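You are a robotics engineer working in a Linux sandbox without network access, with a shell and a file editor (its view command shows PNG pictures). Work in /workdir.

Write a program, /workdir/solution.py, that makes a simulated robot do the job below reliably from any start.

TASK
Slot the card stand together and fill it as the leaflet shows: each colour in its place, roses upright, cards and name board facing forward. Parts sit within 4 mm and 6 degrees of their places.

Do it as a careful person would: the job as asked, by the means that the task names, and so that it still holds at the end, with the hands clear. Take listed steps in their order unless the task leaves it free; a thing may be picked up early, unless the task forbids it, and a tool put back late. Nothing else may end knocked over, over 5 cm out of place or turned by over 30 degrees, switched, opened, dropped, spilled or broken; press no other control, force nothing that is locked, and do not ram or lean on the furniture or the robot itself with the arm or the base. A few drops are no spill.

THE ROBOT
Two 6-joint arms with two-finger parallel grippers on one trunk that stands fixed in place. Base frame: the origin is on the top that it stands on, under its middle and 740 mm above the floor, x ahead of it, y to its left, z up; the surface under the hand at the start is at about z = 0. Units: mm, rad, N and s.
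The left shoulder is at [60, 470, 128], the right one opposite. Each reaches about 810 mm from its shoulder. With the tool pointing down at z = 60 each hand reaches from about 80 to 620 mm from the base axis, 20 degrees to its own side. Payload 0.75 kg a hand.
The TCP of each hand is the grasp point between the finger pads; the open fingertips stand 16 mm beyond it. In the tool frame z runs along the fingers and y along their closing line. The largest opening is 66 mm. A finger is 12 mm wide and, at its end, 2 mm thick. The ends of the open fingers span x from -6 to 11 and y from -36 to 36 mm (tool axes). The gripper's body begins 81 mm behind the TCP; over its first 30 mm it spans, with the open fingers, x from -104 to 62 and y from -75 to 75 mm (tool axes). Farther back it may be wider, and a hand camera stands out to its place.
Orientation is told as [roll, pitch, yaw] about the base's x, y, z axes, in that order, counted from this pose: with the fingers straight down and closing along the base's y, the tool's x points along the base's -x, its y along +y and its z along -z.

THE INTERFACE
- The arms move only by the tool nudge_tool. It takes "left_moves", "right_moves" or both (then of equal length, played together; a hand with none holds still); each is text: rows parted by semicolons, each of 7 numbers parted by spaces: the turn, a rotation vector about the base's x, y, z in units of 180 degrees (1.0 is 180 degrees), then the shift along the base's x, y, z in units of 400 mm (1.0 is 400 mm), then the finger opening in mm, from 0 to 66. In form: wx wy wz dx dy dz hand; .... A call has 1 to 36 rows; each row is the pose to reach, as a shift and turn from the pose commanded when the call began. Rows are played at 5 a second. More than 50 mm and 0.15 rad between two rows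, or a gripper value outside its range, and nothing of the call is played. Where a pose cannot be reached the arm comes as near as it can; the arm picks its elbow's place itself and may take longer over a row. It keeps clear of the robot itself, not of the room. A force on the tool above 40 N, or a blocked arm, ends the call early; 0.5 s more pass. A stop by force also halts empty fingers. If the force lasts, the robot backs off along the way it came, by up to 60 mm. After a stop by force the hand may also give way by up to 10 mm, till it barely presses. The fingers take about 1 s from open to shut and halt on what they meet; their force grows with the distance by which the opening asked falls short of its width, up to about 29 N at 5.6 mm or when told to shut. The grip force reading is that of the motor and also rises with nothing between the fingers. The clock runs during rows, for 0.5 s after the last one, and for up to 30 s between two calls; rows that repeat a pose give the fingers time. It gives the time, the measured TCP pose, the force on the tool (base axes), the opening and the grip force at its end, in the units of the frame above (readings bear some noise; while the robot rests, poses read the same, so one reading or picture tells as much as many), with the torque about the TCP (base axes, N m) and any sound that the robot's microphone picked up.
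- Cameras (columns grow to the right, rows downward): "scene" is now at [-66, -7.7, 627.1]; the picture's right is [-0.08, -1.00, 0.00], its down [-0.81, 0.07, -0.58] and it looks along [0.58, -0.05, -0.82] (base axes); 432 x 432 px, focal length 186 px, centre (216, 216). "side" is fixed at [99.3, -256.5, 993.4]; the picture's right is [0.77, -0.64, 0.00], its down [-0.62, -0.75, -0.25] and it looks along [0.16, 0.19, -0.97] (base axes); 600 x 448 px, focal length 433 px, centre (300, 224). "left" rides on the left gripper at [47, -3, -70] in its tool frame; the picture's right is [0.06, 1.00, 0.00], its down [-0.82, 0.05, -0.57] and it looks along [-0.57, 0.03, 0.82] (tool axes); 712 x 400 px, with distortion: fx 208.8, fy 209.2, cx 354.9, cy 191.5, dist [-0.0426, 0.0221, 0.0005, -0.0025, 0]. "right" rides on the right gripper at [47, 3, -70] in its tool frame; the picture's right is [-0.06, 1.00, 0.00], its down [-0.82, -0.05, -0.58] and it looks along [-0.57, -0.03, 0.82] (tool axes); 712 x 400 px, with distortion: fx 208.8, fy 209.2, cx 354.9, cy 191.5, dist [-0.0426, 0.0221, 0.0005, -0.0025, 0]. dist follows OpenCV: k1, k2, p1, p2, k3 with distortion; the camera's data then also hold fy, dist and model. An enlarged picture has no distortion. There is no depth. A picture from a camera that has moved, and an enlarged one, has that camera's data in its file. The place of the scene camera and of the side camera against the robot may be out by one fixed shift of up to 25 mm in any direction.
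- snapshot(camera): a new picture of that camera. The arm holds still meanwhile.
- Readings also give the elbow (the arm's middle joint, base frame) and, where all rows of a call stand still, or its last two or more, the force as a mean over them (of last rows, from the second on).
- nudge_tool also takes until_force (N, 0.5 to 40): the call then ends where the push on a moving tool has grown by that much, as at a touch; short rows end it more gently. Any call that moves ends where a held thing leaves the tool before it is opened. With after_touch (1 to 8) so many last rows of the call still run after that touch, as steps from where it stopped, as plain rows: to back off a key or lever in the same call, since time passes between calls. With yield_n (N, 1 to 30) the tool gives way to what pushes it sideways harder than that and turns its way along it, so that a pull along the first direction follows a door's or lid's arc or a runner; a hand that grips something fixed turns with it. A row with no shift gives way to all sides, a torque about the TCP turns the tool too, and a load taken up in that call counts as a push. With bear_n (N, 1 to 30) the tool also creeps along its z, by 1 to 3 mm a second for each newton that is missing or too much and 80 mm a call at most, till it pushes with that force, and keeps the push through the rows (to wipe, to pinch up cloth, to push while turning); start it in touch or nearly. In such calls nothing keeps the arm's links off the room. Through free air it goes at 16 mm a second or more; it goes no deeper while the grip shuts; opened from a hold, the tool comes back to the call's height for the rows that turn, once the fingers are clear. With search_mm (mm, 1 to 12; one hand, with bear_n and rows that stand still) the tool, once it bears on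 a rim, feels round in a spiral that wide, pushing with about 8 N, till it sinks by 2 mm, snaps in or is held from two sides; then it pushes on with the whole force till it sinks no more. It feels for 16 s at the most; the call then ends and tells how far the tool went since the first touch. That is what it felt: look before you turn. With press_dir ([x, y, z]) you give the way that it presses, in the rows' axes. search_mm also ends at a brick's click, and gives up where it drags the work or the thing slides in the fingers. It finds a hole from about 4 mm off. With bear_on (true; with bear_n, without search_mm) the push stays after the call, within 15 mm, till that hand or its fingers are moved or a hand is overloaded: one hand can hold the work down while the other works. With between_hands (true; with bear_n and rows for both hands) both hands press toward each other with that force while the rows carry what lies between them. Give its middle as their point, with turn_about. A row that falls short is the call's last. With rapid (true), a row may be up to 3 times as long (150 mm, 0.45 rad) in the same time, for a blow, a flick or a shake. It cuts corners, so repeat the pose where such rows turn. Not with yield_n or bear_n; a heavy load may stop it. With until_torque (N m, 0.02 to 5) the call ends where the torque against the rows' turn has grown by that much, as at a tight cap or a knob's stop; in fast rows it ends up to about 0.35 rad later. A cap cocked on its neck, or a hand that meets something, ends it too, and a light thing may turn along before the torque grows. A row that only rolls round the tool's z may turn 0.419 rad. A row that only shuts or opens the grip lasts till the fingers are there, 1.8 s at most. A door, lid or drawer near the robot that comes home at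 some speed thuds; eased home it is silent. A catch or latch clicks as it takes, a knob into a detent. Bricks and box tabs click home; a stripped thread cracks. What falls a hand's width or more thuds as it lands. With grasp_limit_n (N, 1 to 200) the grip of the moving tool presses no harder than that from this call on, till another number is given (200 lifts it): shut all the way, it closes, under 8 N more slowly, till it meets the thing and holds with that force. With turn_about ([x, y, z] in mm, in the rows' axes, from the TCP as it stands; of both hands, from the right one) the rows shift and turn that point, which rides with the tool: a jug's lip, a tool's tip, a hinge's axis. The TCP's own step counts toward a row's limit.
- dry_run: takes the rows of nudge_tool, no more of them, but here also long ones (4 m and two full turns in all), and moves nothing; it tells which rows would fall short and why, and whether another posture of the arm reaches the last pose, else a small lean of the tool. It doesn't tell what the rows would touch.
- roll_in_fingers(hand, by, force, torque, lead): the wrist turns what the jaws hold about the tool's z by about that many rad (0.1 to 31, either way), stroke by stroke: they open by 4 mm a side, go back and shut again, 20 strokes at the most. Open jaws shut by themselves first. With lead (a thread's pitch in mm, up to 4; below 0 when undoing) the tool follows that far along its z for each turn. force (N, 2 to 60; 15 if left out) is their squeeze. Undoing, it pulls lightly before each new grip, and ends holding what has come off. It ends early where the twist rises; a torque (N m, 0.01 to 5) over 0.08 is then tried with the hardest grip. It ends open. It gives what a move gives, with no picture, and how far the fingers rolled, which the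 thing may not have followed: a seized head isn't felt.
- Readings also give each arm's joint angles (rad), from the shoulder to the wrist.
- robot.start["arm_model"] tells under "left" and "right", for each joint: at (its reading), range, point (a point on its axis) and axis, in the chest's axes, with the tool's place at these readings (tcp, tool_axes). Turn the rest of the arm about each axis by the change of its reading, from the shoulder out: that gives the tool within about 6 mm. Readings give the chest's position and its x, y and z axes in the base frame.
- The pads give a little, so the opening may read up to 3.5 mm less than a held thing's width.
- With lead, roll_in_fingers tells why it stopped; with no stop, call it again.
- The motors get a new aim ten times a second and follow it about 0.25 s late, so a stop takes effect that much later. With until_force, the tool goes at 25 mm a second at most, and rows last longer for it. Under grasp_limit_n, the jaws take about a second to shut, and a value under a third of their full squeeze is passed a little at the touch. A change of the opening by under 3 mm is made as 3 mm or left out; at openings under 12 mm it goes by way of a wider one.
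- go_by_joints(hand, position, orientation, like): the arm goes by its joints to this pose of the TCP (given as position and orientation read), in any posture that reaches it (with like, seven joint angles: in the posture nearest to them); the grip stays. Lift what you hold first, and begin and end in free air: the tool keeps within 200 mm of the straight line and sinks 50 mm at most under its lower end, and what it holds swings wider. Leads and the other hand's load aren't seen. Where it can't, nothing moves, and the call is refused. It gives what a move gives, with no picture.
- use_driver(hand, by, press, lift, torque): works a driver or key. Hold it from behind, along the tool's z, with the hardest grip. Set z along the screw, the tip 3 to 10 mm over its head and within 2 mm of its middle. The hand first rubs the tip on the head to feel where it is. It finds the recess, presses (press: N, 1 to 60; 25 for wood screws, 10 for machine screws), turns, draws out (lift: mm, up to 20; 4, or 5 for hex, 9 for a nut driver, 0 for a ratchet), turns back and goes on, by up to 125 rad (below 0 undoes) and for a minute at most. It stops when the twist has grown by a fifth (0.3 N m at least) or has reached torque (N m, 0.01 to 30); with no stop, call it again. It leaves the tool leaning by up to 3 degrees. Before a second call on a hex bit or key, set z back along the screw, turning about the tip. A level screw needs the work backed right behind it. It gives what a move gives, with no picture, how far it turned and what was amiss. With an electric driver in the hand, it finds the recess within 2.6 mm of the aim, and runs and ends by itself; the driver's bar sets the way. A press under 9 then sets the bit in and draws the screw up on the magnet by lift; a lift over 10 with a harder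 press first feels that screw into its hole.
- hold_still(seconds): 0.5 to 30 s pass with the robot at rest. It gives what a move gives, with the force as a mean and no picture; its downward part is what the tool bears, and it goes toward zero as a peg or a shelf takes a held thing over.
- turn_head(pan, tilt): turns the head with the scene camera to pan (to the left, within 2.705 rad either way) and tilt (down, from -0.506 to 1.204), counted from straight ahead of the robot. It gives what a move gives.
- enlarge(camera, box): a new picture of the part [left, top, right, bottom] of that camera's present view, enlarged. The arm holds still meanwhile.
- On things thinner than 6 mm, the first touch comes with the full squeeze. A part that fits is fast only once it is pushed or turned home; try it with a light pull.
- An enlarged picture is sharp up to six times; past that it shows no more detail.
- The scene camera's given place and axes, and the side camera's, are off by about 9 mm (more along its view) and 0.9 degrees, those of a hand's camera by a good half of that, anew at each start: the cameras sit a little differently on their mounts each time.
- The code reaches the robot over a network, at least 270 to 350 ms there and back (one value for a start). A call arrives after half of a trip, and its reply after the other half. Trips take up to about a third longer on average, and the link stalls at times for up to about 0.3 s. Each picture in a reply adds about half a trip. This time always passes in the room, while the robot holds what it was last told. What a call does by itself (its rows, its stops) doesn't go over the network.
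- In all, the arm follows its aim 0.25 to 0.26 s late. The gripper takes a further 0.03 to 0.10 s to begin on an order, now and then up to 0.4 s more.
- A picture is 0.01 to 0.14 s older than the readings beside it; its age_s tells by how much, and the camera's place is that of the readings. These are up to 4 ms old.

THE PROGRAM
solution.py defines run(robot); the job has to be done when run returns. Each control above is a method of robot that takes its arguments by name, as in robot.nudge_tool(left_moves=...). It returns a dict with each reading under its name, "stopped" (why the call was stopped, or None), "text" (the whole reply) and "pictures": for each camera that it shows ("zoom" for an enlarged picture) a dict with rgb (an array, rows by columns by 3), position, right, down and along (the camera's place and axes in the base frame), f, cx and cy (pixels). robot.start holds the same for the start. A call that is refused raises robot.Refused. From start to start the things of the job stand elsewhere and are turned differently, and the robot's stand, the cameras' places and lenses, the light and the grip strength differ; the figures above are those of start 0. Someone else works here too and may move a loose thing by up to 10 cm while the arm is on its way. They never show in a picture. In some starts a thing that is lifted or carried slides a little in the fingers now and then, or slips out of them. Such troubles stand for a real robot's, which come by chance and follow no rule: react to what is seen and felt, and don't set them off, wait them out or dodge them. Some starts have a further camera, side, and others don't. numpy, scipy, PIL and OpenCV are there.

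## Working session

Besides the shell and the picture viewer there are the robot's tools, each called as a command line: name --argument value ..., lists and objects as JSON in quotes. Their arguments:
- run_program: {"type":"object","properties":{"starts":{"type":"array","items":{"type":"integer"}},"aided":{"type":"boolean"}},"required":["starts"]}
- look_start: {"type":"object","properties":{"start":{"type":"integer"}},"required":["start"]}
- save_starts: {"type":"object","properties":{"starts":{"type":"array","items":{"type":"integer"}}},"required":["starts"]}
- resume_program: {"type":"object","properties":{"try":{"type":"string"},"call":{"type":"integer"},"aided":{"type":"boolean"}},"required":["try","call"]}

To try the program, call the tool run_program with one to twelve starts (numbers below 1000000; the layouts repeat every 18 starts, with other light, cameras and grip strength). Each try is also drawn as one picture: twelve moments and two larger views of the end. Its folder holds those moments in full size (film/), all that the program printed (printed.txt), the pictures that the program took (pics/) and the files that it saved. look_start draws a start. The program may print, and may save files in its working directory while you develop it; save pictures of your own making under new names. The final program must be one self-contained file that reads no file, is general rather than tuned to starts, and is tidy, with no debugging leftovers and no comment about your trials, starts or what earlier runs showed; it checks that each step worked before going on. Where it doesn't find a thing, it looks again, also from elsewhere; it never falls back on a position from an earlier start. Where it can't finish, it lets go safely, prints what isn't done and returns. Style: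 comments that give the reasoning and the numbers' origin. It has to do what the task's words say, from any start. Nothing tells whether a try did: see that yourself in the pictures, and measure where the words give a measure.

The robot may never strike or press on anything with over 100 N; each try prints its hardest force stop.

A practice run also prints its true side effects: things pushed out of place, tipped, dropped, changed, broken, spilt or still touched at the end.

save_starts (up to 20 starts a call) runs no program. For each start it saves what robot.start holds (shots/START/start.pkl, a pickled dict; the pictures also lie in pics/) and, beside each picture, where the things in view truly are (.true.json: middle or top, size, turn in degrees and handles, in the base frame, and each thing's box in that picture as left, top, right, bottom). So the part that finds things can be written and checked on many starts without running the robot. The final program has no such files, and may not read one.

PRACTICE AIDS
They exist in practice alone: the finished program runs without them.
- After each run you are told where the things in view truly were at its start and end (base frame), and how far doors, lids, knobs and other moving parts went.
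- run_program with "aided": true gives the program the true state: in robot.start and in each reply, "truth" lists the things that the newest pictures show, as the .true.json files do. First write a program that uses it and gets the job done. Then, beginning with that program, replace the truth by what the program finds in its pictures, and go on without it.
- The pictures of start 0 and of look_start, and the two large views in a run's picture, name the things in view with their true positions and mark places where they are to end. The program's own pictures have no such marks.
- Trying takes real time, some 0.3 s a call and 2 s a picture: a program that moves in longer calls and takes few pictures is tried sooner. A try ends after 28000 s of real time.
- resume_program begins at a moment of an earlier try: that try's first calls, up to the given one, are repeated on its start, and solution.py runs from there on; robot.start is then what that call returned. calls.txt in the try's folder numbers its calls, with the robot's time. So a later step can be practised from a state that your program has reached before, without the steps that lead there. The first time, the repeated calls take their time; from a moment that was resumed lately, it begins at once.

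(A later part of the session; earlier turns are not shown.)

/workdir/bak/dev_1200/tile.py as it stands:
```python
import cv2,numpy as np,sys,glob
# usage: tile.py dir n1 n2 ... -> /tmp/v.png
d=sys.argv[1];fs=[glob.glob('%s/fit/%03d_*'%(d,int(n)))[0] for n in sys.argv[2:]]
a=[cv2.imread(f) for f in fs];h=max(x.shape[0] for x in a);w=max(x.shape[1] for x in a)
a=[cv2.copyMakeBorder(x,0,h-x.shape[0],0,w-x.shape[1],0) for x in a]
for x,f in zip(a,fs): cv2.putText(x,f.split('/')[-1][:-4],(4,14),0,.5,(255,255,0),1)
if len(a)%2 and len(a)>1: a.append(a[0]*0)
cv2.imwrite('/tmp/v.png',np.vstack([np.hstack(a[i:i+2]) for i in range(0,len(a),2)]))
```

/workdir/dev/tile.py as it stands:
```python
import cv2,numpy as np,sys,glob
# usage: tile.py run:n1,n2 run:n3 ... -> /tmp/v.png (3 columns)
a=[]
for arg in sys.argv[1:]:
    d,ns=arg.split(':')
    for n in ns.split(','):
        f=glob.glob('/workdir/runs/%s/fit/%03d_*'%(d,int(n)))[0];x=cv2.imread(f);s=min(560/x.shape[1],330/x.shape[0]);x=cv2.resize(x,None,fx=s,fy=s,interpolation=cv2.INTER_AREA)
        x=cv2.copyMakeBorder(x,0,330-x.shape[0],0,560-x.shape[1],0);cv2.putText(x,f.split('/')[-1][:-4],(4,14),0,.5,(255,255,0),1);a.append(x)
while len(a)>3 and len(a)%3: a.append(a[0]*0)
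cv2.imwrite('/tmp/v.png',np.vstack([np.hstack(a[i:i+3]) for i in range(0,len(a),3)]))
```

```bash
cd /workdir/dev; cat p7_job.py | head -260
```

```text
# ----------------------------------------------------------------------------
# The job
# ----------------------------------------------------------------------------

# The leaflet's steps 6 to 8, as seen from the front: the back row first, left before right.
CARD_ORDER = ("purple", "red", "blue", "green", "pink", "yellow")
# Where the panels' seats put the bottoms of the crosspieces: (y, z) in the frame of the base.
RAIL_AT, BOARD_AT = (54.4, 94), (-59, 20)
LEDGES_AT = {"front": (-36.2, 23), "middle": (-3.6, 53), "back": (29.0, 83)}
LEAN_PIVOT = pose((0, -13, 7))      # a leaning ledge rests on the front ends of its notches


def seats_of(kit):
    """The leaflet's steps."""
    panels = [Seat(f"{name} panel", kit.panels, [], pose((x, 0, PANEL_FOOT)), (13,), early=1.5)
              for name, x in (("left", -PANEL_X), ("right", PANEL_X))]
    # The rail passes the posts' tops, then its notches go over the seats. The panels give way
    # backward at a touch and not forward, so it is better to aim too far back.
    rail = Seat("back rail", [kit.rail], panels, pose((0, *RAIL_AT)), (30, 14), bias=0.4)
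    # A ledge comes in from the front until it touches the tall posts behind it, which line it
    # up with the posts in front; then its notches go over the seats.
    ledges = [Seat(f"{name} ledge", kit.ledges, panels, pose((0, *at)), (15, 7), bias=0.8, entry=(0, -12, 46))
              for name, at in LEDGES_AT.items()]
    # Upright, the finger behind the back ledge would not fit in front of the rail.
    ledges[2].lean, ledges[2].early, ledges[2].bias = 7 * DEG, 3.5, 0.3
    # The finger behind the board meets the front ledge if it goes all the way down.
    board = Seat("name board", [kit.board], panels, pose((0, *BOARD_AT)), (18, 6), early=2.5)
    places = [(ledge, x) for ledge in ledges[::-1] for x in (-CARD_X, CARD_X)]
    cards = [Seat(f"{colour} card", [card for card in kit.cards if card.name == colour], [ledge],
                  ledge.local @ pose((x, 0, LEDGE.high[2] - CARD_DEPTH)), (CARD_DEPTH,), early=4)
             for colour, (ledge, x) in zip(CARD_ORDER, places)]
    return [*panels, rail, *ledges, board, *cards]


class Failed(Exception):
    """A step did not work out."""


class Job:
    def __init__(self, robot):
        self.cell = Cell(robot)
        self.model, self.arms = self.cell.model, self.cell.arms
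        self.kit = Finder(self.cell)
        self.base = self.kit.base
        self.planner = Planner(self.cell, self.kit.things)
        self.prints = dict.fromkeys([*self.kit.cards, self.kit.board], 0.0)
        self.seats = []
        self.setbacks = 0       # in the step at hand

    # ---- getting about and looking ----

    def go(self, arm, goal):
        """Travel to a posture; the other arm makes way if it has to."""
        try:
            path = self.planner.route(arm, goal)
        except Blocked:
            other = self.cell.other(arm)
            self.cell.travel(other, self.planner.route(other, parked(other)))
            path = self.planner.route(arm, goal)
        self.cell.travel(arm, path)

    def make_way(self, arm, tools):
        """Send the other arm off if it is empty and near where this one is about to work."""
        other = self.cell.other(arm)
        bulk = other.bulk(other.wanted[None], WIDEST)[0]
        if other.held is None and self.planner.room(arm, arm.posture(np.array(tools)), WIDEST, bulk, arm.load).min() < 20:
            self.go(other, parked(other))

    def park(self):
        for arm in self.arms:
            self.go(arm, parked(arm))

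    def fit(self, views, bodies, tag=''):
        quality = self.model.fit(views, bodies)
        for view in views:  #DEV
            n = draw(self.model, view, bodies, tag + '_' + view.camera.name)  #DEV
        say(' fit', n, tag, ' '.join('%s %.2f/%d' % (b.name[:6], *q) for b, q in quality.items() if q[1] > 0))  #DEV
        return quality

    def look_from(self, arm, centre, elevation):
        """Turn a hand's camera on a point from well off, at about this angle to the vertical."""
        # Until its errors are known, the hand may be 30 mm from where it is read.
        postures = self.planner.viewpoints(arm, centre, (300, 380), 45)
        if not len(postures):
            raise Blocked("no place to look from")
        heading = unit((centre - arm.shoulder[:3, 3]) * [1, 1, 0])
        wish = np.sin(elevation * DEG) * heading - np.cos(elevation * DEG) * UP
        tools = arm.chain(postures)[-1]
        self.go(arm, postures[(tools[:, :3, 2] @ wish - 0.3 * abs(postures[:, 5])).argmax()])

    # ---- the survey ----

    def search(self, missing):
        """Find things with the scene camera, and failing that with the hands' cameras."""
        self.park()
        # Six overlapping tiles enlarge the workplace about 2.5 times.
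        tiles = [box(*xs, *ys, 0, 40) for xs in ((-80, 320), (260, 680)) for ys in ((-620, -150), (-230, 230), (150, 560))]
        views = [self.cell.picture(self.cell.scene, tile) for tile in tiles]
        for _ in range(2):
            missing = [root for root in missing if not self.kit.locate(root, views)]
        self.read_prints(views)
        for x, arm in itertools.product((330, 170), self.arms):
            if missing and arm.held is None:
                centre = np.array([x, 200 * arm.side, 80])
                self.look_from(arm, centre, 15)
                views = [self.cell.picture(arm.camera, box(-size, size, -size, size, -80, 0) + centre) for size in (400, 170)]
                missing = [root for root in missing if not self.kit.locate(root, views)]
                self.go(arm, parked(arm))
        if missing:
            raise Failed("not found: " + ", ".join(root.name for root in missing))

    def read_prints(self, views):
        """Gather what shows of the cards' and the board's faces; the side with the print counts as the front."""
        for part in self.prints:
            self.prints[part] += sum(self.kit.read_print(view, part) for view in views)
            if self.prints[part] < 0:
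                self.prints[part] *= -1
                self.model.turn_round(part)

    def calibrate(self, arm):
        """Learn an arm's errors from what its own camera sees in three postures."""
        near = self.kit.cards if arm is self.cell.left else [*self.kit.ledges, self.kit.board]
        bodies = [body for body in self.kit.things if body is not self.kit.leaflet]
        for things, elevation in ((near, 15), (near, 55), ([self.base], 35)):
            points = np.concatenate([thing.corners for thing in things])
            self.look_from(arm, points.mean(0), elevation)
            self.fit([self.cell.picture(arm.camera)], arm.fingers, 'fingers')
            views = [self.cell.picture(arm.camera), self.cell.picture(arm.camera, points)]
            self.fit(views, bodies + arm.fingers, 'cal')
            self.read_prints(views)
        say(arm.name, arm.zero_errors / DEG, tw(inv(arm.shoulder) @ arm.mount.local), tw(inv(arm.lens) @ arm.camera.local))  #DEV
        self.go(arm, parked(arm))

    # ---- planning ----

    def place_of(self, seat):
        """Where a seat truly is: its supports have some play."""
        nominal = self.base.world @ seat.local
        if not seat.supports:
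            return nominal
        feet = seat.parts[0].kind.feet
        moves = np.array([apply(inv(nominal) @ support.part.world @ inv(support.local) @ seat.local, foot) - foot
                          for support, foot in zip(itertools.cycle(seat.supports), feet)])
        return nominal @ flat(*moves[:, :2].mean(0), (moves[1, 1] - moves[0, 1]) / np.ptp(feet[:, 0]))

    def target(self, seat):
        """The pose that a part is aimed at."""
        return self.place_of(seat) @ LEAN_PIVOT @ pose((0, seat.bias, 0), (seat.lean, 0, 0)) @ inv(LEAN_PIVOT)

    def choose(self, seat):
        used = [other.part for other in self.seats]
        return self.planner.choose(seat, self.target(seat), [part for part in seat.parts if part not in used])

    def rehearse(self):
        """What speaks against building the stand on the base as it now counts."""
        state, total = self.model.state(), 0.0
        for seat in self.seats:
            try:
                plan = self.choose(seat)
                total, seat.part = total + plan.cost, plan.part
                say('  plan', seat.name, describe(plan))  #DEV
            except Blocked:
                say('  plan', seat.name, 'BLOCKED')  #DEV
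                used = [other.part for other in self.seats]
                total, seat.part = total + 100, next(part for part in seat.parts if part not in used)
            seat.part.parent, seat.part.local = self.base, seat.local
        for seat in self.seats:
            seat.part = None
        self.model.restore(state)
        return total

    def choose_front(self):
        """The base is the same from both sides. The front that faces the robot is the easier to see."""
        costs = []
        for _ in range(2):
            costs.append(self.rehearse() - 4 * self.base.world[:3, 1] @ unit(self.base.world[:3, 3]))
            self.model.turn_round(self.base)
        say('fronts', costs)  #DEV
        if costs[1] < costs[0]:
            self.model.turn_round(self.base)

    # ---- taking ----

    def held(self, part):
        return any(arm.held is part for arm in self.arms)

    def loosen_grip(self, arm, sigma):
        """Allow for the held part having moved between the pads; sigma is in tool axes."""
        self.model.loosen(arm.held, sigma, inv(arm.held.local) @ pose(TIP))

    def near(self, part):
        """The bodies that show where a part is: itself, what it rests on, and their neighbours."""
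        bodies = [body for body in self.kit.things if body is not self.kit.leaflet]
        return [body for body in bodies if np.linalg.norm((body.world - part.world)[:3, 3]) < 160]

    def unsettle(self, bodies):
        """Allow for things having been nudged, as they are when a neighbour is taken."""
        for body in bodies:
            holder = next((arm for arm in self.arms if arm.held is body), None)
            if holder:
                self.loosen_grip(holder, spread((2, 0.1, 2), (0.2, 2, 0.2)))
            else:
                self.model.loosen(body, body.kind.play if body.parent else spread((2.5, 2.5, 0), (0, 0, 1.2)))

    def fit_part(self, views, part, others, tag=''):
        """Fit a part and other bodies. Where the part matches poorly, the fit starts again from
        other guesses: a held part may have slid down between the pads, a standing one leans."""
        model, bodies = self.model, [part, *(body for body in others if body is not part)]
        holder = next((arm for arm in self.arms if part.parent is arm.hand), None)
        before, best, placed = model.state(), None, part.world
        for rank in range(6 if holder else 3):
            model.restore(before)
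            if rank and holder:
                closing = holder.hand.world[:3, 1]
                part.local = inv(holder.hand.world) @ shifted(placed, (closing * closing[2] - UP) * 9 * (rank - 1))
                self.loosen_grip(holder, spread((5, 0.1, 5), (0.5, 6, 0.3)))
            elif rank and part.parent:
                part.local = flat(*part.local[:2, 3], yaw_of(part.local), part.local[2, 3]) @ pose(
                    rotation=((-1) ** rank * part.kind.play[3], 0, 0))
            quality = model.fit(views, bodies, [bodies, [part]])
            # The further a guess is from what was expected, the more it has to gain.
            score = quality[part][0] - 0.03 * rank
            if best is None or score > best[0]:
                best = score, quality, model.state(), rank
            if best[0] > (0.78 if rank < 1 or not holder else 0.45):
                break
        model.restore(best[2])
        for view in views:  #DEV
            n = draw(self.model, view, bodies, tag + '_' + view.camera.name)  #DEV
        say(' fit', n, tag, 'rank%d' % best[3], ' '.join('%s %.2f/%d' % (b.name[:6], *q) for b, q in best[1].items() if q[1] > 0 or b is part))  #DEV
        return best[1]

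    def confirm(self, arm, part, tag=''):
        """Look at a part with the hand that is to take it; it has to be about where it is expected."""
        before, group = self.model.state(), [part] if self.held(part) else self.kit.group(part.chain()[-1])
        views = [self.cell.picture(arm.camera, points) for points in (None, part.corners)]
        quality = self.fit_part(views, part, self.near(part), tag)
        # A thing that was moved along its length still matches in part. After a fresh search, less will do.
        least = 0.5 if self.setbacks or self.held(part) else 0.75 if part.parent is None else 0.62
        if quality[part][0] < 0.4 or matching(quality, [body for body in group if body in quality]) < least:
            self.model.restore(before)
            raise Failed(f"the {part.name} is not where it was")

    def grasp(self, arm, part, grasp, slant=0.0):
        """Close a hand on a part, wherever that is: at rest or in the other hand."""
        cell, kind = self.cell, part.kind

        def goal():
            return part.world @ pose(rotation=slant * np.array(kind.along)) @ grasp

        self.make_way(arm, [backed(goal(), APPROACH), goal(), shifted(goal(), UP * kind.rise)])
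        arm.opening = kind.opening
        self.go(arm, arm.posture(backed(goal(), APPROACH)))
        expected = goal()
        self.unsettle(self.near(part))
        self.confirm(arm, part, 'pre')
        say(' moved', tw(inv(expected) @ goal()))  #DEV
        if np.linalg.norm((goal() - expected)[:3, 3]) > 4:
```

```bash
cd /workdir/dev; cat p7_job.py | tail -n +261
```

```text
            cell.line(arm, backed(goal(), APPROACH))
        cell.line(arm, backed(goal(), DIP))
        arm.learn_sag(0.7)
        self.confirm(arm, part, 'close')
        tips = TIP + np.outer((-20, 20), (1, 0, 0))
        for count in range(3):
            free = cell.settle(arm, [backed(goal(), far) for far in (DIP, 0, -DIP)], tips, 1.2)
            self.unsettle([part])
            self.confirm(arm, part, 'at')
            say(' grasp miss', tw(pose(-TIP) @ inv(goal()) @ arm.hand.world @ pose(TIP)))  #DEV
            if np.linalg.norm(apply(goal(), tips) - apply(arm.hand.world, tips), axis=1).max() < 2.8 + count:
                break
            if not free:
                arm.learn_sag(0.4)
        else:
            raise Failed(f"the fingers do not get round the {part.name}")
        cell.grip(arm, 0)
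        say(' width', arm.width)  #DEV
        if abs(arm.width - kind.thickness + 0.5) > 2:
            raise Failed(f"the fingers did not close on the {part.name}")
        # The pads centre and square the part; where it lies along them stays as it was seen.
        off = twist(pose(-TIP) @ inv(arm.hand.world) @ goal() @ pose(TIP)) * [1, 0, 1, 0, 1, 0]
        local = pose(TIP) @ pose(off[:3], off[3:]) @ pose(-TIP) @ inv(grasp)
        self.model.reset(part, arm.hand, local, spread(0, 0))
        arm.held = part
        self.loosen_grip(arm, spread((1, 0.4, 1), (1, 1.5, 0.7)))

    def let_go(self, arm, kind):
        arm.held = None
        self.cell.grip(arm, release_width(kind))
        self.cell.line(arm, backed(arm.chain(arm.wanted)[-1], APPROACH), 8)

    def fetch(self, plan):
        """Take the part, pass it on if the plan says so, and give the arm that then holds it."""
        arm, part = plan.arm, plan.part
        if arm.held is None:
            self.grasp(arm, part, plan.grasp, plan.slant)
            self.cell.slide(arm, UP * part.kind.rise, 8)
            self.fit_part([self.cell.picture(arm.camera, part.corners)], part, [], 'held')
            say(' in hand', tw(pose(-TIP) @ part.local @ plan.grasp @ pose(TIP)), arm.width)  #DEV
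        if plan.regrasp is not None:
            giver, arm = arm, self.cell.other(arm)
            self.go(giver, giver.posture(plan.meeting @ plan.grasp))
            self.grasp(arm, part, plan.regrasp)
            self.let_go(giver, part.kind)
        if plan.turned:
            self.model.turn_round(part)
        return arm

    # ---- placing ----

    def misses(self, seat, part):
        """How far the part's feet are from where they belong: two rows of x, y, z in the seat's axes."""
        feet = part.kind.feet
        return apply(inv(self.place_of(seat)), apply(part.world, feet) - apply(self.target(seat), feet)
                     + self.place_of(seat)[:3, 3])

    def watch(self, arm, seat, points):
        """Bring the other hand's camera to where it best tells whether the part is lined up."""
        model, observer, part = self.model, self.cell.other(arm), arm.held
        stand, state = self.kit.group(self.base), model.state()
        target = self.target(seat)
        tools = np.array([target, seat.arrival(target)]) @ inv(part.local)
        course = arm.posture(np.r_[tools, backed(tools[:1], APPROACH)])
        postures = self.planner.viewpoints(observer, points.mean(0), (190, 260), 22,
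                                           arm.bulk(course, part.kind.opening, arm.load))
        arm.set_links(arm.posture(seat.raised(target, seat.hover) @ inv(part.local)))
        self.loosen_grip(arm, spread(2, 2))
        for camera in (arm.camera, self.cell.scene):
            model.covariance = model.foreseen(self.cell.lenses[camera].zoomed(points), [part, *stand], 3)
        rows = model.motion(seat.supports[0].part if seat.supports else self.base, part)
        feet = np.concatenate([np.c_[np.eye(3), np.cross(foot, np.eye(3))] for foot in part.kind.feet]) @ rows
        costs = []
        for angles in postures[self.planner.random.permutation(len(postures))[:40]]:
            observer.set_links(angles)
            left = model.foreseen(self.cell.lenses[observer.camera].zoomed(points), [part, *stand], 1.5)
            costs.append((np.sqrt(np.trace(feet @ left @ feet.T)), len(costs), angles))
        model.restore(state)
        say(' watch', len(postures), np.round([cost[0] for cost in sorted(costs)[::6]], 2))  #DEV
        for _, _, angles in sorted(costs)[:5]:
            try:
                observer.opening = WIDEST
                self.cell.travel(observer, self.planner.route(observer, angles))
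                return [observer.camera]
            except Blocked:
                continue
        self.make_way(arm, tools)
        return []

    def place(self, arm, seat):
        cell, part, kind, stand = self.cell, arm.held, arm.held.kind, self.kit.group(self.base)
        points = np.concatenate([apply(seat.raised(self.target(seat), height), kind.shape.corners)
                                 for height in (0, seat.hover)])
        points[:, 2] = np.minimum(points[:, 2], self.target(seat)[2, 3] + seat.hover + 35)
        drift = np.zeros((2, 2))    # how far each foot has been seen to stray on the way down

        def line_up(back, tolerance):
            aim = flat(*-drift.mean(0), (kind.feet[1] @ [[0, -1], [1, 0], [0, 0]]) @ (drift[1] - drift[0])
                       / (2 * kind.feet[1] @ kind.feet[1]))
            target = self.target(seat) @ aim
            poses = [seat.raised(target, *at) for at in ((seat.hover, back + DIP), (seat.hover, back), (seat.gates[-1],))]
            cell.settle(arm, poses @ inv(part.local), apply(part.local, kind.feet), tolerance)

        def look(tag):
            self.loosen_grip(arm, spread((0.7, 0.1, 1), (0.3, 1, 0.2)))
            self.model.loosen(self.base, spread((0.5, 0.5, 0), (0, 0, 0.3)))
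            for support in seat.supports:
                self.model.loosen(support.part, spread((0.2, 0.3, 0.2), 0.2))
            quality = self.fit_part([cell.picture(camera, points) for camera in cameras], part, stand, tag)
            say('  misses', self.misses(seat, part).ravel(), 'tilt', tw(inv(self.target(seat)) @ part.world)[3:], 'in hand', tw(pose(-TIP) @ part.local @ inv(first) @ pose(TIP)),  #DEV
                'base', tw(self.base.world)[[0, 1, 5]], 'F', arm.force, arm.width)  #DEV
            if matching(quality, stand) < 0.5 or quality[part][0] < 0.33:
                raise Failed(f"the {seat.name} and the stand are not seen where they should be")

        def lower(height):
            cell.slide(arm, UP * (height - self.misses(seat, part)[:, 2].mean()), 4, may_turn=False)

        def passed(gate):
            return self.misses(seat, part)[:, 2].max() < gate - 1.2

        first = part.local  #DEV
        self.go(arm, arm.posture(seat.arrival(self.target(seat)) @ inv(part.local)))
        cameras = [*self.watch(arm, seat, points), arm.camera, cell.scene]
        self.loosen_grip(arm, spread((2, 0.1, 2), (0.2, 2, 0.2)))
        self.model.loosen(self.base, spread((1, 1, 0), (0, 0, 0.5)))
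        look('above')
        line_up(9, 2)
        for attempt in range(10):
            look('near')
            line_up(0, 0.5)
            start = self.misses(seat, part)[:, :2]
            say('  start', self.misses(seat, part).ravel())  #DEV
            for gate in seat.gates:
                lower(max(gate - 4, seat.early))
                if not passed(gate):
                    say('  push', self.misses(seat, part).ravel())  #DEV
                    cell.slide(arm, -3 * UP, may_turn=False)
                look('gate%d' % gate)
                if not passed(gate):
                    say(' CAUGHT', seat.name, gate)  #DEV
                    drift += 0.7 * np.clip(self.misses(seat, part)[:, :2] - start - drift, -1.5, 1.5)
                    cell.slide(arm, UP * (seat.hover - self.misses(seat, part)[:, 2].mean() + 5), 5)
                    cell.line(arm, seat.raised(self.target(seat), seat.hover, 12) @ inv(part.local))
                    break
            else:
                break
        else:
            raise Failed(f"the {seat.name} would not go in")
        if self.misses(seat, part)[:, 2].mean() > seat.early + 1:
            lower(seat.early)
        say('  end', self.misses(seat, part).ravel())  #DEV
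        self.let_go(arm, kind)
        self.model.reset(part, self.base, inv(self.base.world) @ self.place_of(seat), spread((1, 1, 2), (3, 1.5, 1)))
        self.model.loosen(self.base, spread((1, 1, 0), (0, 0, 0.5)))
        for support in seat.supports:
            self.model.loosen(support.part, spread((0.3, 0.5, 0.5), 0.5))
        quality = self.fit_part([cell.picture(camera, part.corners) for camera in cameras], part, stand, 'done')
        say('PLACED', seat.name, 'attempts', attempt + 1, tw(inv(seat.local) @ part.local), quality[part])  #DEV
        if quality[part][0] < 0.45 or not self.seated(seat, part):
            raise Failed(f"the {seat.name} does not sit right")
        seat.part = part

    def seated(self, seat, part):
        """The task allows 4 mm and 6 degrees; the pictures tell to within about 1 mm."""
        feet = apply(inv(self.place_of(seat)) @ part.world, part.kind.feet) - part.kind.feet
        turned = np.linalg.norm(turn_vector(inv(seat.local) @ part.local))
        return np.linalg.norm(feet, axis=1).max() < 3 and turned < 5.5 * DEG

    def fill(self, seat):
        """One step of the leaflet, from wherever an earlier go at it has left the part."""
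        plan = self.choose(seat)
        say('=====', seat.name, describe(plan), time.process_time())  #DEV
        arm = self.fetch(plan)
        seat.parts = [plan.part]
        self.place(arm, seat)

    # ---- setbacks ----

    def withdraw(self, arm):
        """Get a hand out from among the things: straight up with a load, back along the fingers without."""
        if arm.held and (arm.held.parent is not arm.hand or arm.width < arm.held.kind.thickness / 3):
            if arm.held.parent is arm.hand:
                say('LOST', arm.held.name, tw(arm.held.world))  #DEV
                self.model.reset(arm.held, None, AWAY, spread(0, 0))
            arm.held = None
        if arm.held is None:
            self.cell.grip(arm, max(arm.opening, arm.width + 8) if arm.opening < WIDEST - 8 else WIDEST)
        if self.planner.room(arm, arm.angles[None], arm.width, self.planner.surroundings(arm), arm.load)[0] < MARGIN:
            tool = arm.chain(arm.wanted)[-1]
            ways = np.array([shifted(tool, UP * far) if arm.held else backed(tool, far) for far in (APPROACH, 45, 20)])
            for goal in ways[slack(arm.posture(ways)) > -0.05][:1]:
                self.cell.line(arm, goal, 8)

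    def recover(self):
        """Draw back, and see afresh where everything is."""
        for arm in sorted(self.arms, key=lambda arm: arm.held is not None):
            self.withdraw(arm)
        self.search(self.kit.roots)

    # ---- the whole ----

    def prepare(self):
        self.search(self.kit.roots)
        self.planner.mark_neighbours()
        for arm in self.arms:
            self.calibrate(arm)
        say(np.round(list(self.prints.values()), 1))  #DEV
        self.seats = seats_of(self.kit)
        self.choose_front()

    def work(self):
        if not self.seats:
            self.prepare()
        for seat in self.seats:
            self.setbacks = 0
            while seat.part is None:
                try:
                    checkpoint(self, seat.name)  #DEV
                    if self.setbacks:
                        self.recover()
                    self.fill(seat)
                except (Failed, Stopped, Blocked) as trouble:
                    say('SETBACK', repr(trouble))  #DEV
                    print('SETBACK', seat.name, repr(trouble)[:90])  #DEV
                    self.setbacks += 1
                    if self.setbacks > 2:
                        raise
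        self.park()


def run(robot):
    Job(robot).work()
```

```bash
cd /workdir/runs; ls | tail -12; grep -n -E "=====|SETBACK| fit |moved|grasp miss|PLACED|width|in hand" 019_start36/log.txt | cut -c1-190 | sed -n 12,80p
```

```text
018_start29
018_start33
019_start24
019_start33
019_start36
019_start39
019_start40
019_start41
019_start43
019_start48
019_start49
019_start50
92: fit 18 cal base 0.99/71 card b 0.91/20 panel  0.81/15 board  1.00/14 panel 1.00/8 panel 0.95/11 green 1.00/13 pink 0.70/8 yellow 1.00/8 red 0.72/11 name b 0.74/12 back r 0.81/13 ledge 1.
126:===== left panel l 1.1 20/62/-30 26.983249238
129: fit 20 pre rank0 panel 0.91/146 panel  0.93/26 panel 0.93/90
130: moved [-0.19 -2.4  -0.12 -0.08  0.    0.08]
133: fit 22 close rank0 panel 0.87/158 panel  1.00/26 panel 0.89/78
137: fit 24 at rank0 panel 0.89/157 panel  0.86/21 panel 0.74/74
138: grasp miss [ 0.92  0.8   0.63 -0.07 -0.1   0.21]
139: width 5.4
141: fit 25 held rank0 panel 0.80/67
142: in hand [-1.04  0.05 -0.01  0.36 -0.54  0.24] 5.4
146: fit 28 above rank0 panel 0.64/217 base 0.97/74
147:  misses [-0.27  1.44 37.57 -1.22  1.44 38.11] tilt [ 0.22 -0.48  0.39] in hand [ 0.59 -0.04 -1.14 -0.33  0.65 -0.3 ] base [280.18 -31.74 146.93] F [-5.1  7.1 -1.9] 5.4
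153: fit 31 near rank0 panel 0.66/246 base 0.95/71
154:  misses [ 0.8   0.23 24.75  0.88  0.23 23.63] tilt [-0.46 -0.16 -0.03] in hand [ 0.88 -0.07 -0.89 -0.35  0.37 -0.29] base [280.18 -31.82 146.97] F [ 3.1 -4.9  1.6] 5.4
163: fit 34 gate13 rank0 panel 0.72/243 base 0.90/68
164:  misses [-0.36  0.58  9.26 -0.31  0.58  9.47] tilt [ 0.09  0.32 -0.02] in hand [ 1.19 -0.11 -1.26 -0.24  0.45 -0.14] base [280.1  -31.59 146.97] F [ 3.4 -4.2  1.7] 5.4
168: fit 37 done rank0 panel 0.83/262 base 0.93/74
169:PLACED left panel attempts 1 [-0.68  0.27  0.58 -0.17  0.28  0.1 ] (np.float64(0.8252565422234717), np.float64(262.5345238095238))
171:===== right panel l 5.2 20/62/-30s 30.309258419
174: fit 39 pre rank0 panel 0.84/137 panel  0.86/36
175: moved [ 0.4   2.67 -0.04  0.21 -0.    0.09]
178: fit 41 close rank0 panel 0.56/129 panel  0.86/36
179:SETBACK Failed('the panel is not where it was')
218:===== right panel l 5.1 20/62/-30s 43.107015258
221: fit 43 pre rank0 panel 0.85/131 panel  0.87/36
222: moved [ 0.78 -0.4   0.5   0.07 -0.02 -0.16]
225: fit 45 close rank0 panel 0.68/146 panel  0.84/31
229: fit 47 at rank0 panel 0.40/143 panel  0.85/33
230:SETBACK Failed('the panel is not where it was')
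283:===== right panel l 4.6 20/62/-10s 55.299998738
286: fit 49 pre rank0 panel 0.33/164 panel  1.00/34
287:SETBACK Failed('the panel is not where it was')
```

```bash
cd /workdir; python3 dev/tile.py 019_start36:38,39,40,41,46,47,48,49,23
```

```text
(no output)
```

View /tmp/v.png

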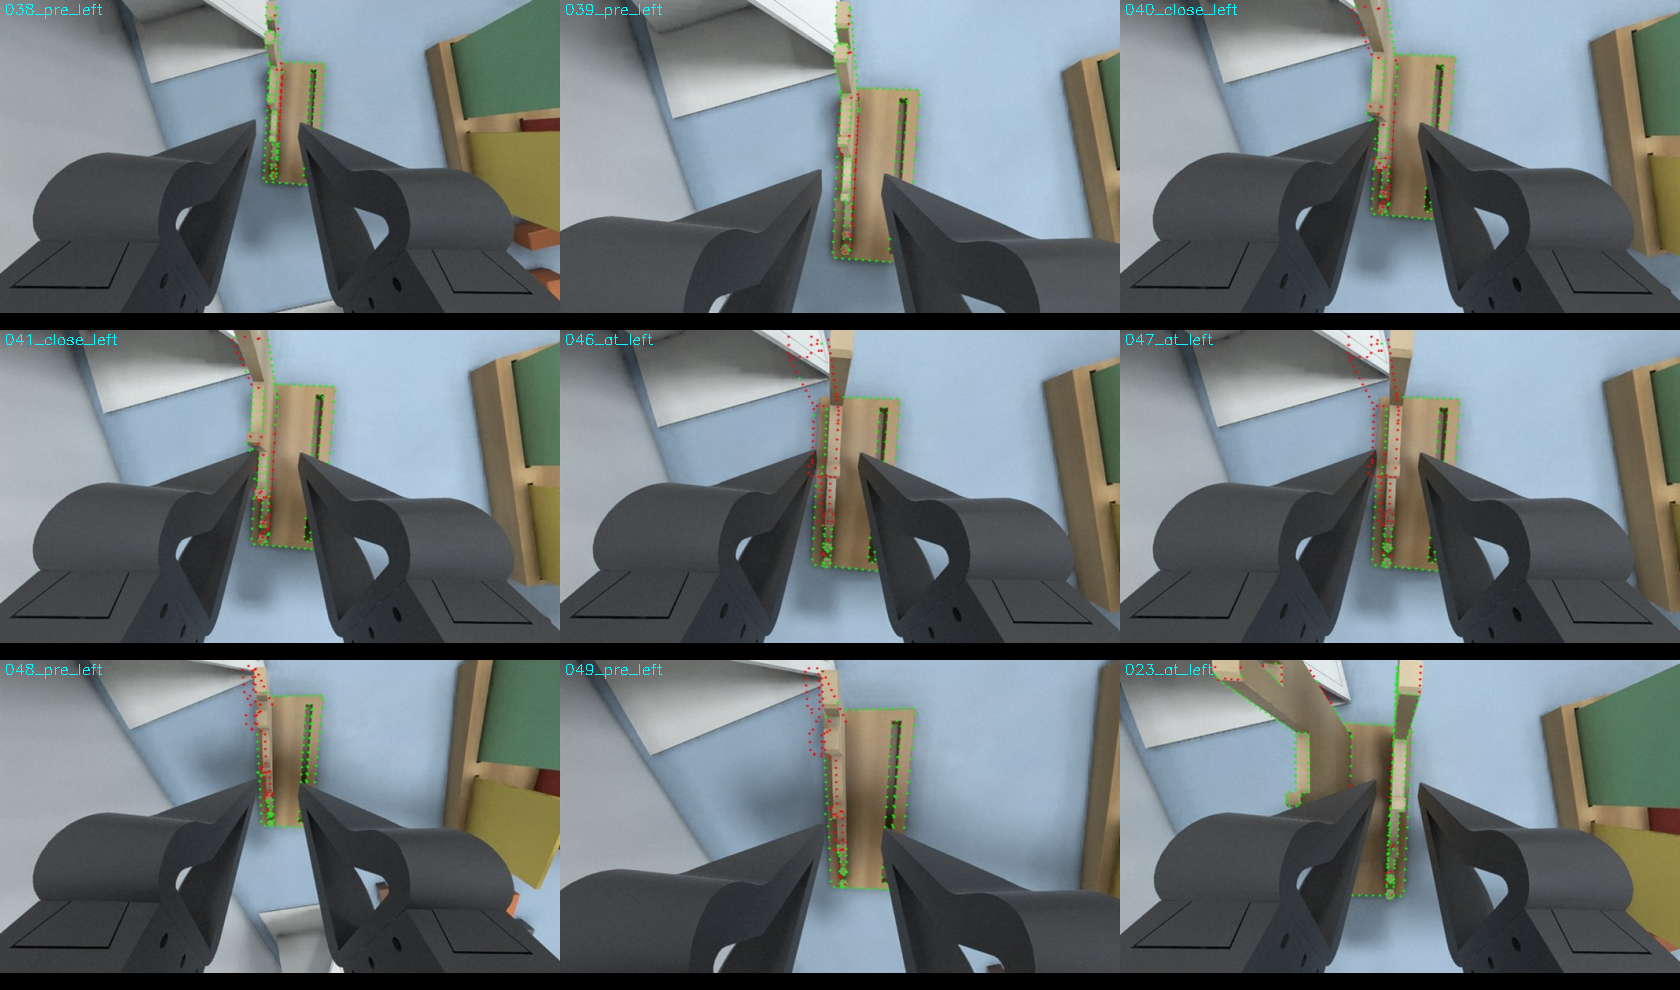

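```bash
cd /workdir/runs; n=$(grep -n "===== green" 019_start41/log.txt | head -1 | cut -d: -f1); tail -n +$n 019_start41/log.txt | grep -v -E "creep|  try|dip across|   print" | cut -c1-210 | head -90
```

```text
===== green card l 2.4 -34/81/-30 101.209901233
 fit 247 pre rank0 green 0.89/32 card b 0.95/56 pink 0.91/25 yellow 0.62/14
 moved [0.59 0.72 0.34 0.38 0.01 0.31]
 fit 249 close rank0 green 0.91/23 card b 0.94/51 pink 0.97/28 yellow 0.84/15
 fit 251 at rank0 green 1.00/15 card b 0.95/49 pink 0.95/19 yellow 0.80/14
 grasp miss [-0.53 -1.27  0.1   0.18  0.13 -0.01]
 width 2.0
 fit 252 held rank0 green 0.88/8
 in hand [ 0.35  0.01 -0.05  0.31 -0.29 -0.25] 2.0
SETBACK Blocked('no free way')
CHECKPOINT 535 green card t 1030.1 wall 1185
===== green card l 1.0 -34/81/-30 114.956125212
SETBACK Blocked('no free way')
CHECKPOINT 546 green card t 1059.9 wall 1233
===== green card l 1.0 -34/81/-30 128.549160299
TEXT 557 left hand out of reach, approached as far as the arm can: row 8 (row 8: the arm is stretched; short by 15.0 mm and 0.07 rad)
 watch 33 [0.94 1.14 1.2  1.36 1.41 1.69]
 fit 255 above rank0 green 0.96/6 base 0.69/31 panel 0.69/110 panel 0.48/12 blue 0.71/20 red 0.92/24 purple 0.49/10 name b 0.82/49 back r 0.93/13 ledge 0.95/70 ledge 0.86/87 ledge 0.88/61
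  misses [-87.1   10.66 202.22 -89.28   1.96 219.85] tilt [ 18.61 -12.12  -3.69] in hand [ 0.24 -0.03 -0.5  -0.03  0.34 -0.  ] base [ 325.56 -102.26  -91.17] F [ 2.9 -3.6  2.4] 2.0
 fit 258 near rank0 green 0.89/16 base 0.67/30 panel 0.70/112 panel 0.57/10 blue 0.96/15 red 0.98/27 purple 0.43/11 name b 0.91/47 back r 0.94/12 ledge 0.89/78 ledge 0.86/77 ledge 0.90/55
  misses [-75.33 -26.61 177.02 -77.37 -37.07 192.96] tilt [ 13.49 -10.98  -5.47] in hand [ 0.47  0.04 -0.05 -0.44  0.38 -0.17] base [ 325.54 -102.3   -91.15] F [ 4.  -6.3  3.7] 2.0
  start [-73.4  -26.06 165.67 -75.32 -35.91 181.29]
  push [-76.52 -26.01  21.52 -78.8  -34.85  39.62]
 fit 261 gate18 rank0 green 0.80/34 base 0.72/30 panel 0.71/107 panel 0.57/10 blue 1.00/20 red 0.95/18 purple 0.52/10 name b 0.91/46 back r 1.00/7 ledge 0.96/75 ledge 0.89/78 ledge 0.91/47
  misses [-77.33 -25.53  17.27 -79.48 -34.14  34.79] tilt [ 14.43 -11.88  -4.07] in hand [ 0.38  0.02  0.52 -0.39  0.16 -0.13] base [ 325.51 -102.33  -91.15] F [1.1 0.2 2.6] 2.0
 CAUGHT green card 18.0
 fit 264 near rank0 green 0.93/16 base 0.68/30 panel 0.72/113 panel 0.57/10 blue 0.98/16 red 0.97/27 purple 0.45/12 name b 0.88/46 back r 0.94/12 ledge 0.92/77 ledge 0.86/78 ledge 0.88/57
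  misses [-78.66 -26.46 176.49 -80.59 -36.18 192.3 ] tilt [ 14.09 -10.86  -4.95] in hand [ 0.61  0.03  0.24 -0.25  0.32 -0.13] base [ 325.51 -102.34  -91.16] F [-4.1  5.8 -3.7] 2.0
  start [-73.48 -27.49 169.86 -75.57 -38.2  185.9 ]
  push [-75.69 -26.51  16.72 -78.01 -35.53  34.9 ]
 fit 267 gate18 rank0 green 0.83/34 base 0.73/30 panel 0.70/111 panel 0.42/9 blue 1.00/20 red 0.97/18 purple 0.50/10 name b 0.90/46 back r 1.00/12 ledge 0.97/76 ledge 0.88/79 ledge 0.90/44
  misses [-77.38 -25.93  12.87 -79.55 -34.78  30.37] tilt [ 14.13 -11.88  -4.26] in hand [ 0.45  0.04  0.4  -0.41  0.11 -0.16] base [ 325.48 -102.35  -91.15] F [-0.7  0.6  1.5] 2.0
 CAUGHT green card 18.0
 fit 270 near rank0 green 0.92/16 base 0.69/30 panel 0.71/113 panel 0.57/10 blue 0.98/16 red 0.99/27 purple 0.45/12 name b 0.90/46 back r 0.94/12 ledge 0.91/77 ledge 0.86/78 ledge 0.90/56
  misses [-78.8  -26.74 175.11 -80.75 -36.44 191.03] tilt [ 13.84 -10.91  -4.95] in hand [ 0.64  0.04  0.28 -0.32  0.28 -0.14] base [ 325.5  -102.34  -91.14] F [-3.8  5.9 -4.6] 2.0
  start [-72.38 -27.73 168.81 -74.48 -38.52 184.83]
  push [-74.18 -27.52  17.85 -76.52 -37.2   35.79]
 fit 273 gate18 rank0 green 0.84/34 base 0.63/29 panel 0.73/107 panel 0.52/9 blue 1.00/20 red 0.97/18 purple 0.50/10 name b 0.86/46 back r 1.00/7 ledge 0.95/72 ledge 0.88/79 ledge 0.92/46
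  misses [-75.57 -27.91  13.89 -77.85 -37.66  31.48] tilt [ 14.07 -12.01  -4.84] in hand [ 0.37  0.05  0.46 -0.38  0.14 -0.16] base [ 325.47 -102.36  -91.15] F [ 0.3 -0.8  2.4] 2.0
 CAUGHT green card 18.0
 fit 276 near rank0 green 0.90/16 base 0.70/30 panel 0.73/113 panel 0.57/10 blue 0.98/16 red 0.99/27 purple 0.46/12 name b 0.90/46 back r 0.94/12 ledge 0.92/78 ledge 0.86/78 ledge 0.89/56
  misses [-79.27 -26.45 176.07 -81.17 -36.44 191.51] tilt [ 13.83 -10.62  -5.18] in hand [ 0.47  0.03 -0.01 -0.33  0.33 -0.11] base [ 325.46 -102.39  -91.15] F [-3.   5.7 -4.4] 2.0
  start [-72.19 -27.02 169.92 -74.31 -38.2  185.84]
  push [-74.15 -26.72  16.68 -76.5  -36.36  34.69]
 fit 279 gate18 rank0 green 0.85/34 base 0.73/29 panel 0.73/108 panel 0.42/9 blue 1.00/20 red 0.97/18 purple 0.52/10 name b 0.90/46 back r 1.00/7 ledge 0.95/73 ledge 0.89/80 ledge 0.93/46
  misses [-74.89 -26.84  12.25 -77.14 -36.57  29.72] tilt [ 14.14 -11.93  -4.82] in hand [ 0.38  0.06  0.39 -0.38  0.1  -0.13] base [ 325.44 -102.39  -91.15] F [1.1 0.1 2.6] 2.0
 CAUGHT green card 18.0
 fit 282 near rank0 green 0.88/16 base 0.70/30 panel 0.76/113 panel 0.66/10 blue 0.98/16 red 0.99/27 purple 0.51/12 name b 0.92/46 back r 0.94/12 ledge 0.91/77 ledge 0.86/78 ledge 0.90/56
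  misses [-79.23 -27.25 176.25 -81.2  -37.13 192.15] tilt [ 13.87 -10.92  -5.07] in hand [ 0.53  0.04  0.11 -0.33  0.32 -0.11] base [ 325.44 -102.4   -91.15] F [-3.2  5.1 -3.9] 2.0
  start [-71.67 -27.36 170.48 -73.91 -38.7  186.88]
  push [-74.14 -25.99  16.37 -76.51 -35.77  34.4 ]
 fit 285 gate18 rank0 green 0.82/34 base 0.70/29 panel 0.72/109 panel 0.52/9 blue 1.00/20 red 0.97/18 purple 0.50/10 name b 0.88/45 back r 1.00/7 ledge 0.93/73 ledge 0.89/79 ledge 0.91/45
  misses [-75.35 -26.18  11.51 -77.6  -35.85  29.04] tilt [ 14.27 -11.97  -4.77] in hand [ 0.39  0.06  0.43 -0.36  0.09 -0.12] base [ 325.43 -102.4   -91.16] F [0.3 0.3 1.6] 2.0
 CAUGHT green card 18.0
 fit 288 near rank0 green 0.92/16 base 0.71/30 panel 0.71/113 panel 0.66/10 blue 0.96/16 red 0.97/27 purple 0.50/12 name b 0.94/47 back r 0.94/12 ledge 0.90/77 ledge 0.86/79 ledge 0.89/56
  misses [-78.99 -25.27 176.73 -80.88 -34.65 192.5 ] tilt [ 13.93 -10.79  -4.75] in hand [ 0.58  0.07  0.04 -0.31  0.24 -0.13] base [ 325.42 -102.42  -91.16] F [-3.1  5.9 -4.9] 2.0
  start [-70.92 -28.09 170.   -73.14 -39.6  186.18]
  push [-73.06 -28.22  16.96 -75.49 -38.33  35.11]
 fit 291 gate18 rank0 green 0.82/34 base 0.74/29 panel 0.75/108 panel 0.52/9 blue 1.00/20 red 0.97/18 purple 0.50/10 name b 0.85/45 back r 0.97/7 ledge 0.94/72 ledge 0.90/79 ledge 0.93/46
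  misses [-73.69 -28.06  13.36 -76.04 -38.03  31.17] tilt [ 13.94 -12.17  -4.98] in hand [ 0.58  0.08  0.41 -0.35  0.05 -0.16] base [ 325.42 -102.43  -91.16] F [ 0.  -0.7  1.9] 2.0
 CAUGHT green card 18.0
 fit 294 near rank0 green 0.88/16 base 0.70/29 panel 0.74/114 panel 0.66/10 blue 0.98/16 red 0.97/27 purple 0.57/12 name b 0.93/47 back r 0.94/12 ledge 0.91/78 ledge 0.86/78 ledge 0.91/56
  misses [-79.65 -25.36 177.28 -81.51 -34.97 192.77] tilt [ 13.88 -10.63  -4.92] in hand [ 0.66  0.09  0.08 -0.33  0.2  -0.17] base [ 325.42 -102.44  -91.16] F [-4.   5.7 -4. ] 2.0
  start [-71.09 -26.3  166.99 -73.25 -37.71 182.95]
  push [-73.03 -27.16  19.96 -75.45 -37.23  38.06]
 fit 297 gate18 rank0 green 0.84/34 base 0.75/29 panel 0.73/108 panel 0.62/9 blue 0.99/20 red 0.97/18 purple 0.52/10 name b 0.88/46 back r 1.00/7 ledge 0.95/72 ledge 0.89/79 ledge 0.91/46
  misses [-73.97 -26.77  15.64 -76.31 -36.83  33.37] tilt [ 14.01 -12.13  -5.03] in hand [ 0.39  0.08  0.47 -0.36  0.01 -0.14] base [ 325.41 -102.43  -91.16] F [ 0.3 -0.8  1.6] 2.0
 CAUGHT green card 18.0
 fit 300 near rank0 green 0.90/16 base 0.72/30 panel 0.72/114 panel 0.66/10 blue 0.98/16 red 0.97/27 purple 0.57/12 name b 0.94/47 back r 0.94/12 ledge 0.90/77 ledge 0.86/78 ledge 0.91/56
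  misses [-79.38 -25.54 176.78 -81.28 -34.95 192.57] tilt [ 13.81 -10.8   -4.78] in hand [ 0.57  0.08  0.21 -0.3   0.23 -0.13] base [ 325.4  -102.42  -91.16] F [-2.1  6.1 -3.5] 2.0
  start [-71.26 -26.27 169.08 -73.47 -37.48 185.4 ]
  push [-73.74 -26.68  17.56 -76.16 -36.59  35.77]
 fit 303 gate18 rank0 green 0.84/34 base 0.76/29 panel 0.71/108 panel 0.52/9 blue 1.00/20 red 0.97/18 purple 0.52/10 name b 0.88/46 back r 1.00/7 ledge 0.96/72 ledge 0.89/79 ledge 0.92/46
  misses [-74.66 -26.46  13.53 -77.   -36.34  31.33] tilt [ 13.9  -12.15  -4.92] in hand [ 0.35  0.1   0.41 -0.37  0.07 -0.14] base [ 325.4  -102.43  -91.16] F [ 0.5 -0.8  1.2] 2.0
 CAUGHT green card 18.0
 fit 306 near rank0 green 0.94/16 base 0.71/32 panel 0.74/113 panel 0.66/10 blue 0.96/16 red 0.97/27 purple 0.65/12 name b 0.92/47 back r 0.94/12 ledge 0.90/77 ledge 0.87/81 ledge 0.92/56
  misses [-80.22 -24.67 176.35 -82.09 -34.02 192.03] tilt [ 14.03 -10.74  -4.73] in hand [ 0.47  0.11  0.02 -0.32  0.27 -0.19] base [ 325.4  -102.45  -91.16] F [-3.2  7.  -4. ] 2.0
  start [-70.59 -26.3  167.3  -72.83 -37.97 183.51]
  push [-73.37 -26.37  19.17 -75.78 -36.22  37.38]
 fit 309 gate18 rank0 green 0.82/34 base 0.70/30 panel 0.71/108 panel 0.52/9 blue 1.00/20 red 0.97/18 purple 0.52/10 name b 0.90/46 back r 1.00/7 ledge 0.95/75 ledge 0.89/79 ledge 0.93/46
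  misses [-74.71 -26.27  15.7  -77.05 -36.03  33.6 ] tilt [ 13.97 -12.2   -4.83] in hand [ 0.29  0.1   0.5  -0.36  0.04 -0.17] base [ 325.4  -102.44  -91.16] F [ 0.4 -0.5  2.3] 2.0
 CAUGHT green card 18.0
 fit 312 near rank0 green 0.85/16 base 0.72/32 panel 0.74/113 panel 0.66/10 blue 0.98/16 red 0.97/27 purple 0.58/13 name b 0.95/47 back r 0.94/12 ledge 0.90/77 ledge 0.86/80 ledge 0.90/56
  misses [-80.03 -24.98 177.   -81.87 -34.47 192.42] tilt [ 13.96 -10.57  -4.85] in hand [ 0.53  0.1   0.05 -0.31  0.17 -0.15] base [ 325.4  -102.46  -91.16] F [-3.1  5.8 -4.6] 2.0
  start [-70.22 -26.06 168.53 -72.43 -37.8  184.53]
  push [-72.2  -26.96  17.88 -74.69 -37.67  35.96]
 fit 315 gate18 rank0 green 0.83/34 base 0.73/29 panel 0.73/108 panel 0.52/9 blue 1.00/20 red 0.97/18 purple 0.50/10 name b 0.86/46 back r 1.00/7 ledge 0.96/72 ledge 0.88/80 ledge 0.92/46
  misses [-72.97 -26.96  14.28 -75.4  -37.8   32.02] tilt [ 14.11 -12.2   -5.52] in hand [ 0.27  0.1   0.45 -0.37 -0.01 -0.14] base [ 325.39 -102.45  -91.16] F [ 0.9 -0.7  1.4] 2.0
 CAUGHT green card 18.0
SETBACK Failed('the green card would not go in')
```

```bash
cd /workdir/runs; n=$(grep -n "===== back rail" 019_start40/log.txt | head -1 | cut -d: -f1); tail -n +$n 019_start40/log.txt | grep -v -E "creep|  try|dip across|   print" | cut -c1-210 | head -32; grep "print purple" 019_start40/log.txt
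```

```text
===== back rail r 0.1 0/26/10 32.536665577
 fit 58 pre rank0 back r 1.00/39 board  0.75/47 name b 1.00/8 ledge 0.99/54
 moved [ 0.12 -0.    0.    2.23  0.   -0.14]
 fit 60 close rank0 back r 0.83/40 board  0.62/25 name b 1.00/7 ledge 0.97/39
 fit 62 at rank0 back r 0.88/41 board  0.90/20 name b 1.00/7 ledge 0.94/30
 grasp miss [ 1.96  1.3  -0.9   0.54 -0.05 -0.12]
 width 4.8
 fit 63 held rank0 back r 0.76/13
 in hand [-1.03 -0.02  0.65  0.12 -0.13 -0.05] 4.8
 watch 7 [0.75 1.34]
 fit 65 above rank0 back r 0.00/0 base 0.89/29 panel 0.86/62 panel 0.87/61
  misses [ 591.63  -87.13  188.    410.31 -219.52  207.16] tilt [  -5.72   -7.64 -106.96] in hand [0.   0.   0.01 0.02 0.   0.01] base [256.34   3.35 -74.59] F [ 2.5 -0.2  2.3] 4.8
SETBACK Failed('the back rail and the stand are not seen where they should be')
CHECKPOINT 134 back rail t 266.2 wall 360
===== back rail r 0.0 1/26/10 50.663005891
 watch 7 [0.8  1.39]
 fit 68 above rank0 back r 0.86/77 base 0.78/34 panel 0.83/159 panel 0.68/126
  misses [-5.42 -3.3  43.35 -5.44 -3.27 45.26] tilt [-1.19 -0.78  0.  ] in hand [-0.32  0.05 -0.22  0.05  0.37  0.01] base [256.16   3.21 -74.5 ] F [-3.4 -5.3 -1.8] 4.8
 fit 71 near rank0 back r 0.83/80 base 0.79/32 panel 0.84/145 panel 0.70/123
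  misses [ 1.07  0.63 41.91  1.07 -0.08 41.77] tilt [ 0.15  0.06 -0.29] in hand [-0.17  0.03 -0.33  0.15  0.43  0.07] base [256.11   3.24 -74.5 ] F [ 6.4 10.9  2.5] 4.8
  start [ 0.31  0.48 32.9   0.31  0.24 33.56]
 fit 74 gate30 rank0 back r 0.87/71 base 0.70/32 panel 0.85/141 panel 0.69/114
  misses [ 0.39 -0.51 27.14  0.39 -0.91 26.79] tilt [ 0.01  0.14 -0.17] in hand [-0.15  0.09 -0.72  0.18  0.36  0.06] base [256.11   3.26 -74.47] F [5.8 9.9 2.4] 4.8
 fit 77 gate14 rank0 back r 0.87/56 base 0.70/30 panel 0.81/118 panel 0.66/89
  misses [ 0.13 -0.5  12.01  0.13 -0.62 11.16] tilt [ 0.09  0.35 -0.05] in hand [-0.08  0.08 -0.83  0.13  0.38  0.1 ] base [255.93   3.13 -74.52] F [6.4 9.3 0.5] 4.8
  end [ 1.18  0.04  1.41  1.18 -0.07  0.78]
 fit 80 done rank0 back r 0.90/59 base 0.80/31 panel 0.87/117 panel 0.67/71
PLACED back rail attempts 1 [-0.07  0.41  0.56  0.16 -0.01 -0.1 ] (np.float64(0.8956158663883089), np.float64(59.875))
CHECKPOINT 173 front ledge t 333.1 wall 438
===== front ledge r 0.0 0/21/0 53.163483636
 fit 82 pre rank0 ledge 1.00/62 board  0.97/51 name b 0.86/14 ledge 0.99/47
 moved [ 0.9   0.73 -0.   -0.   -0.    0.05]
```

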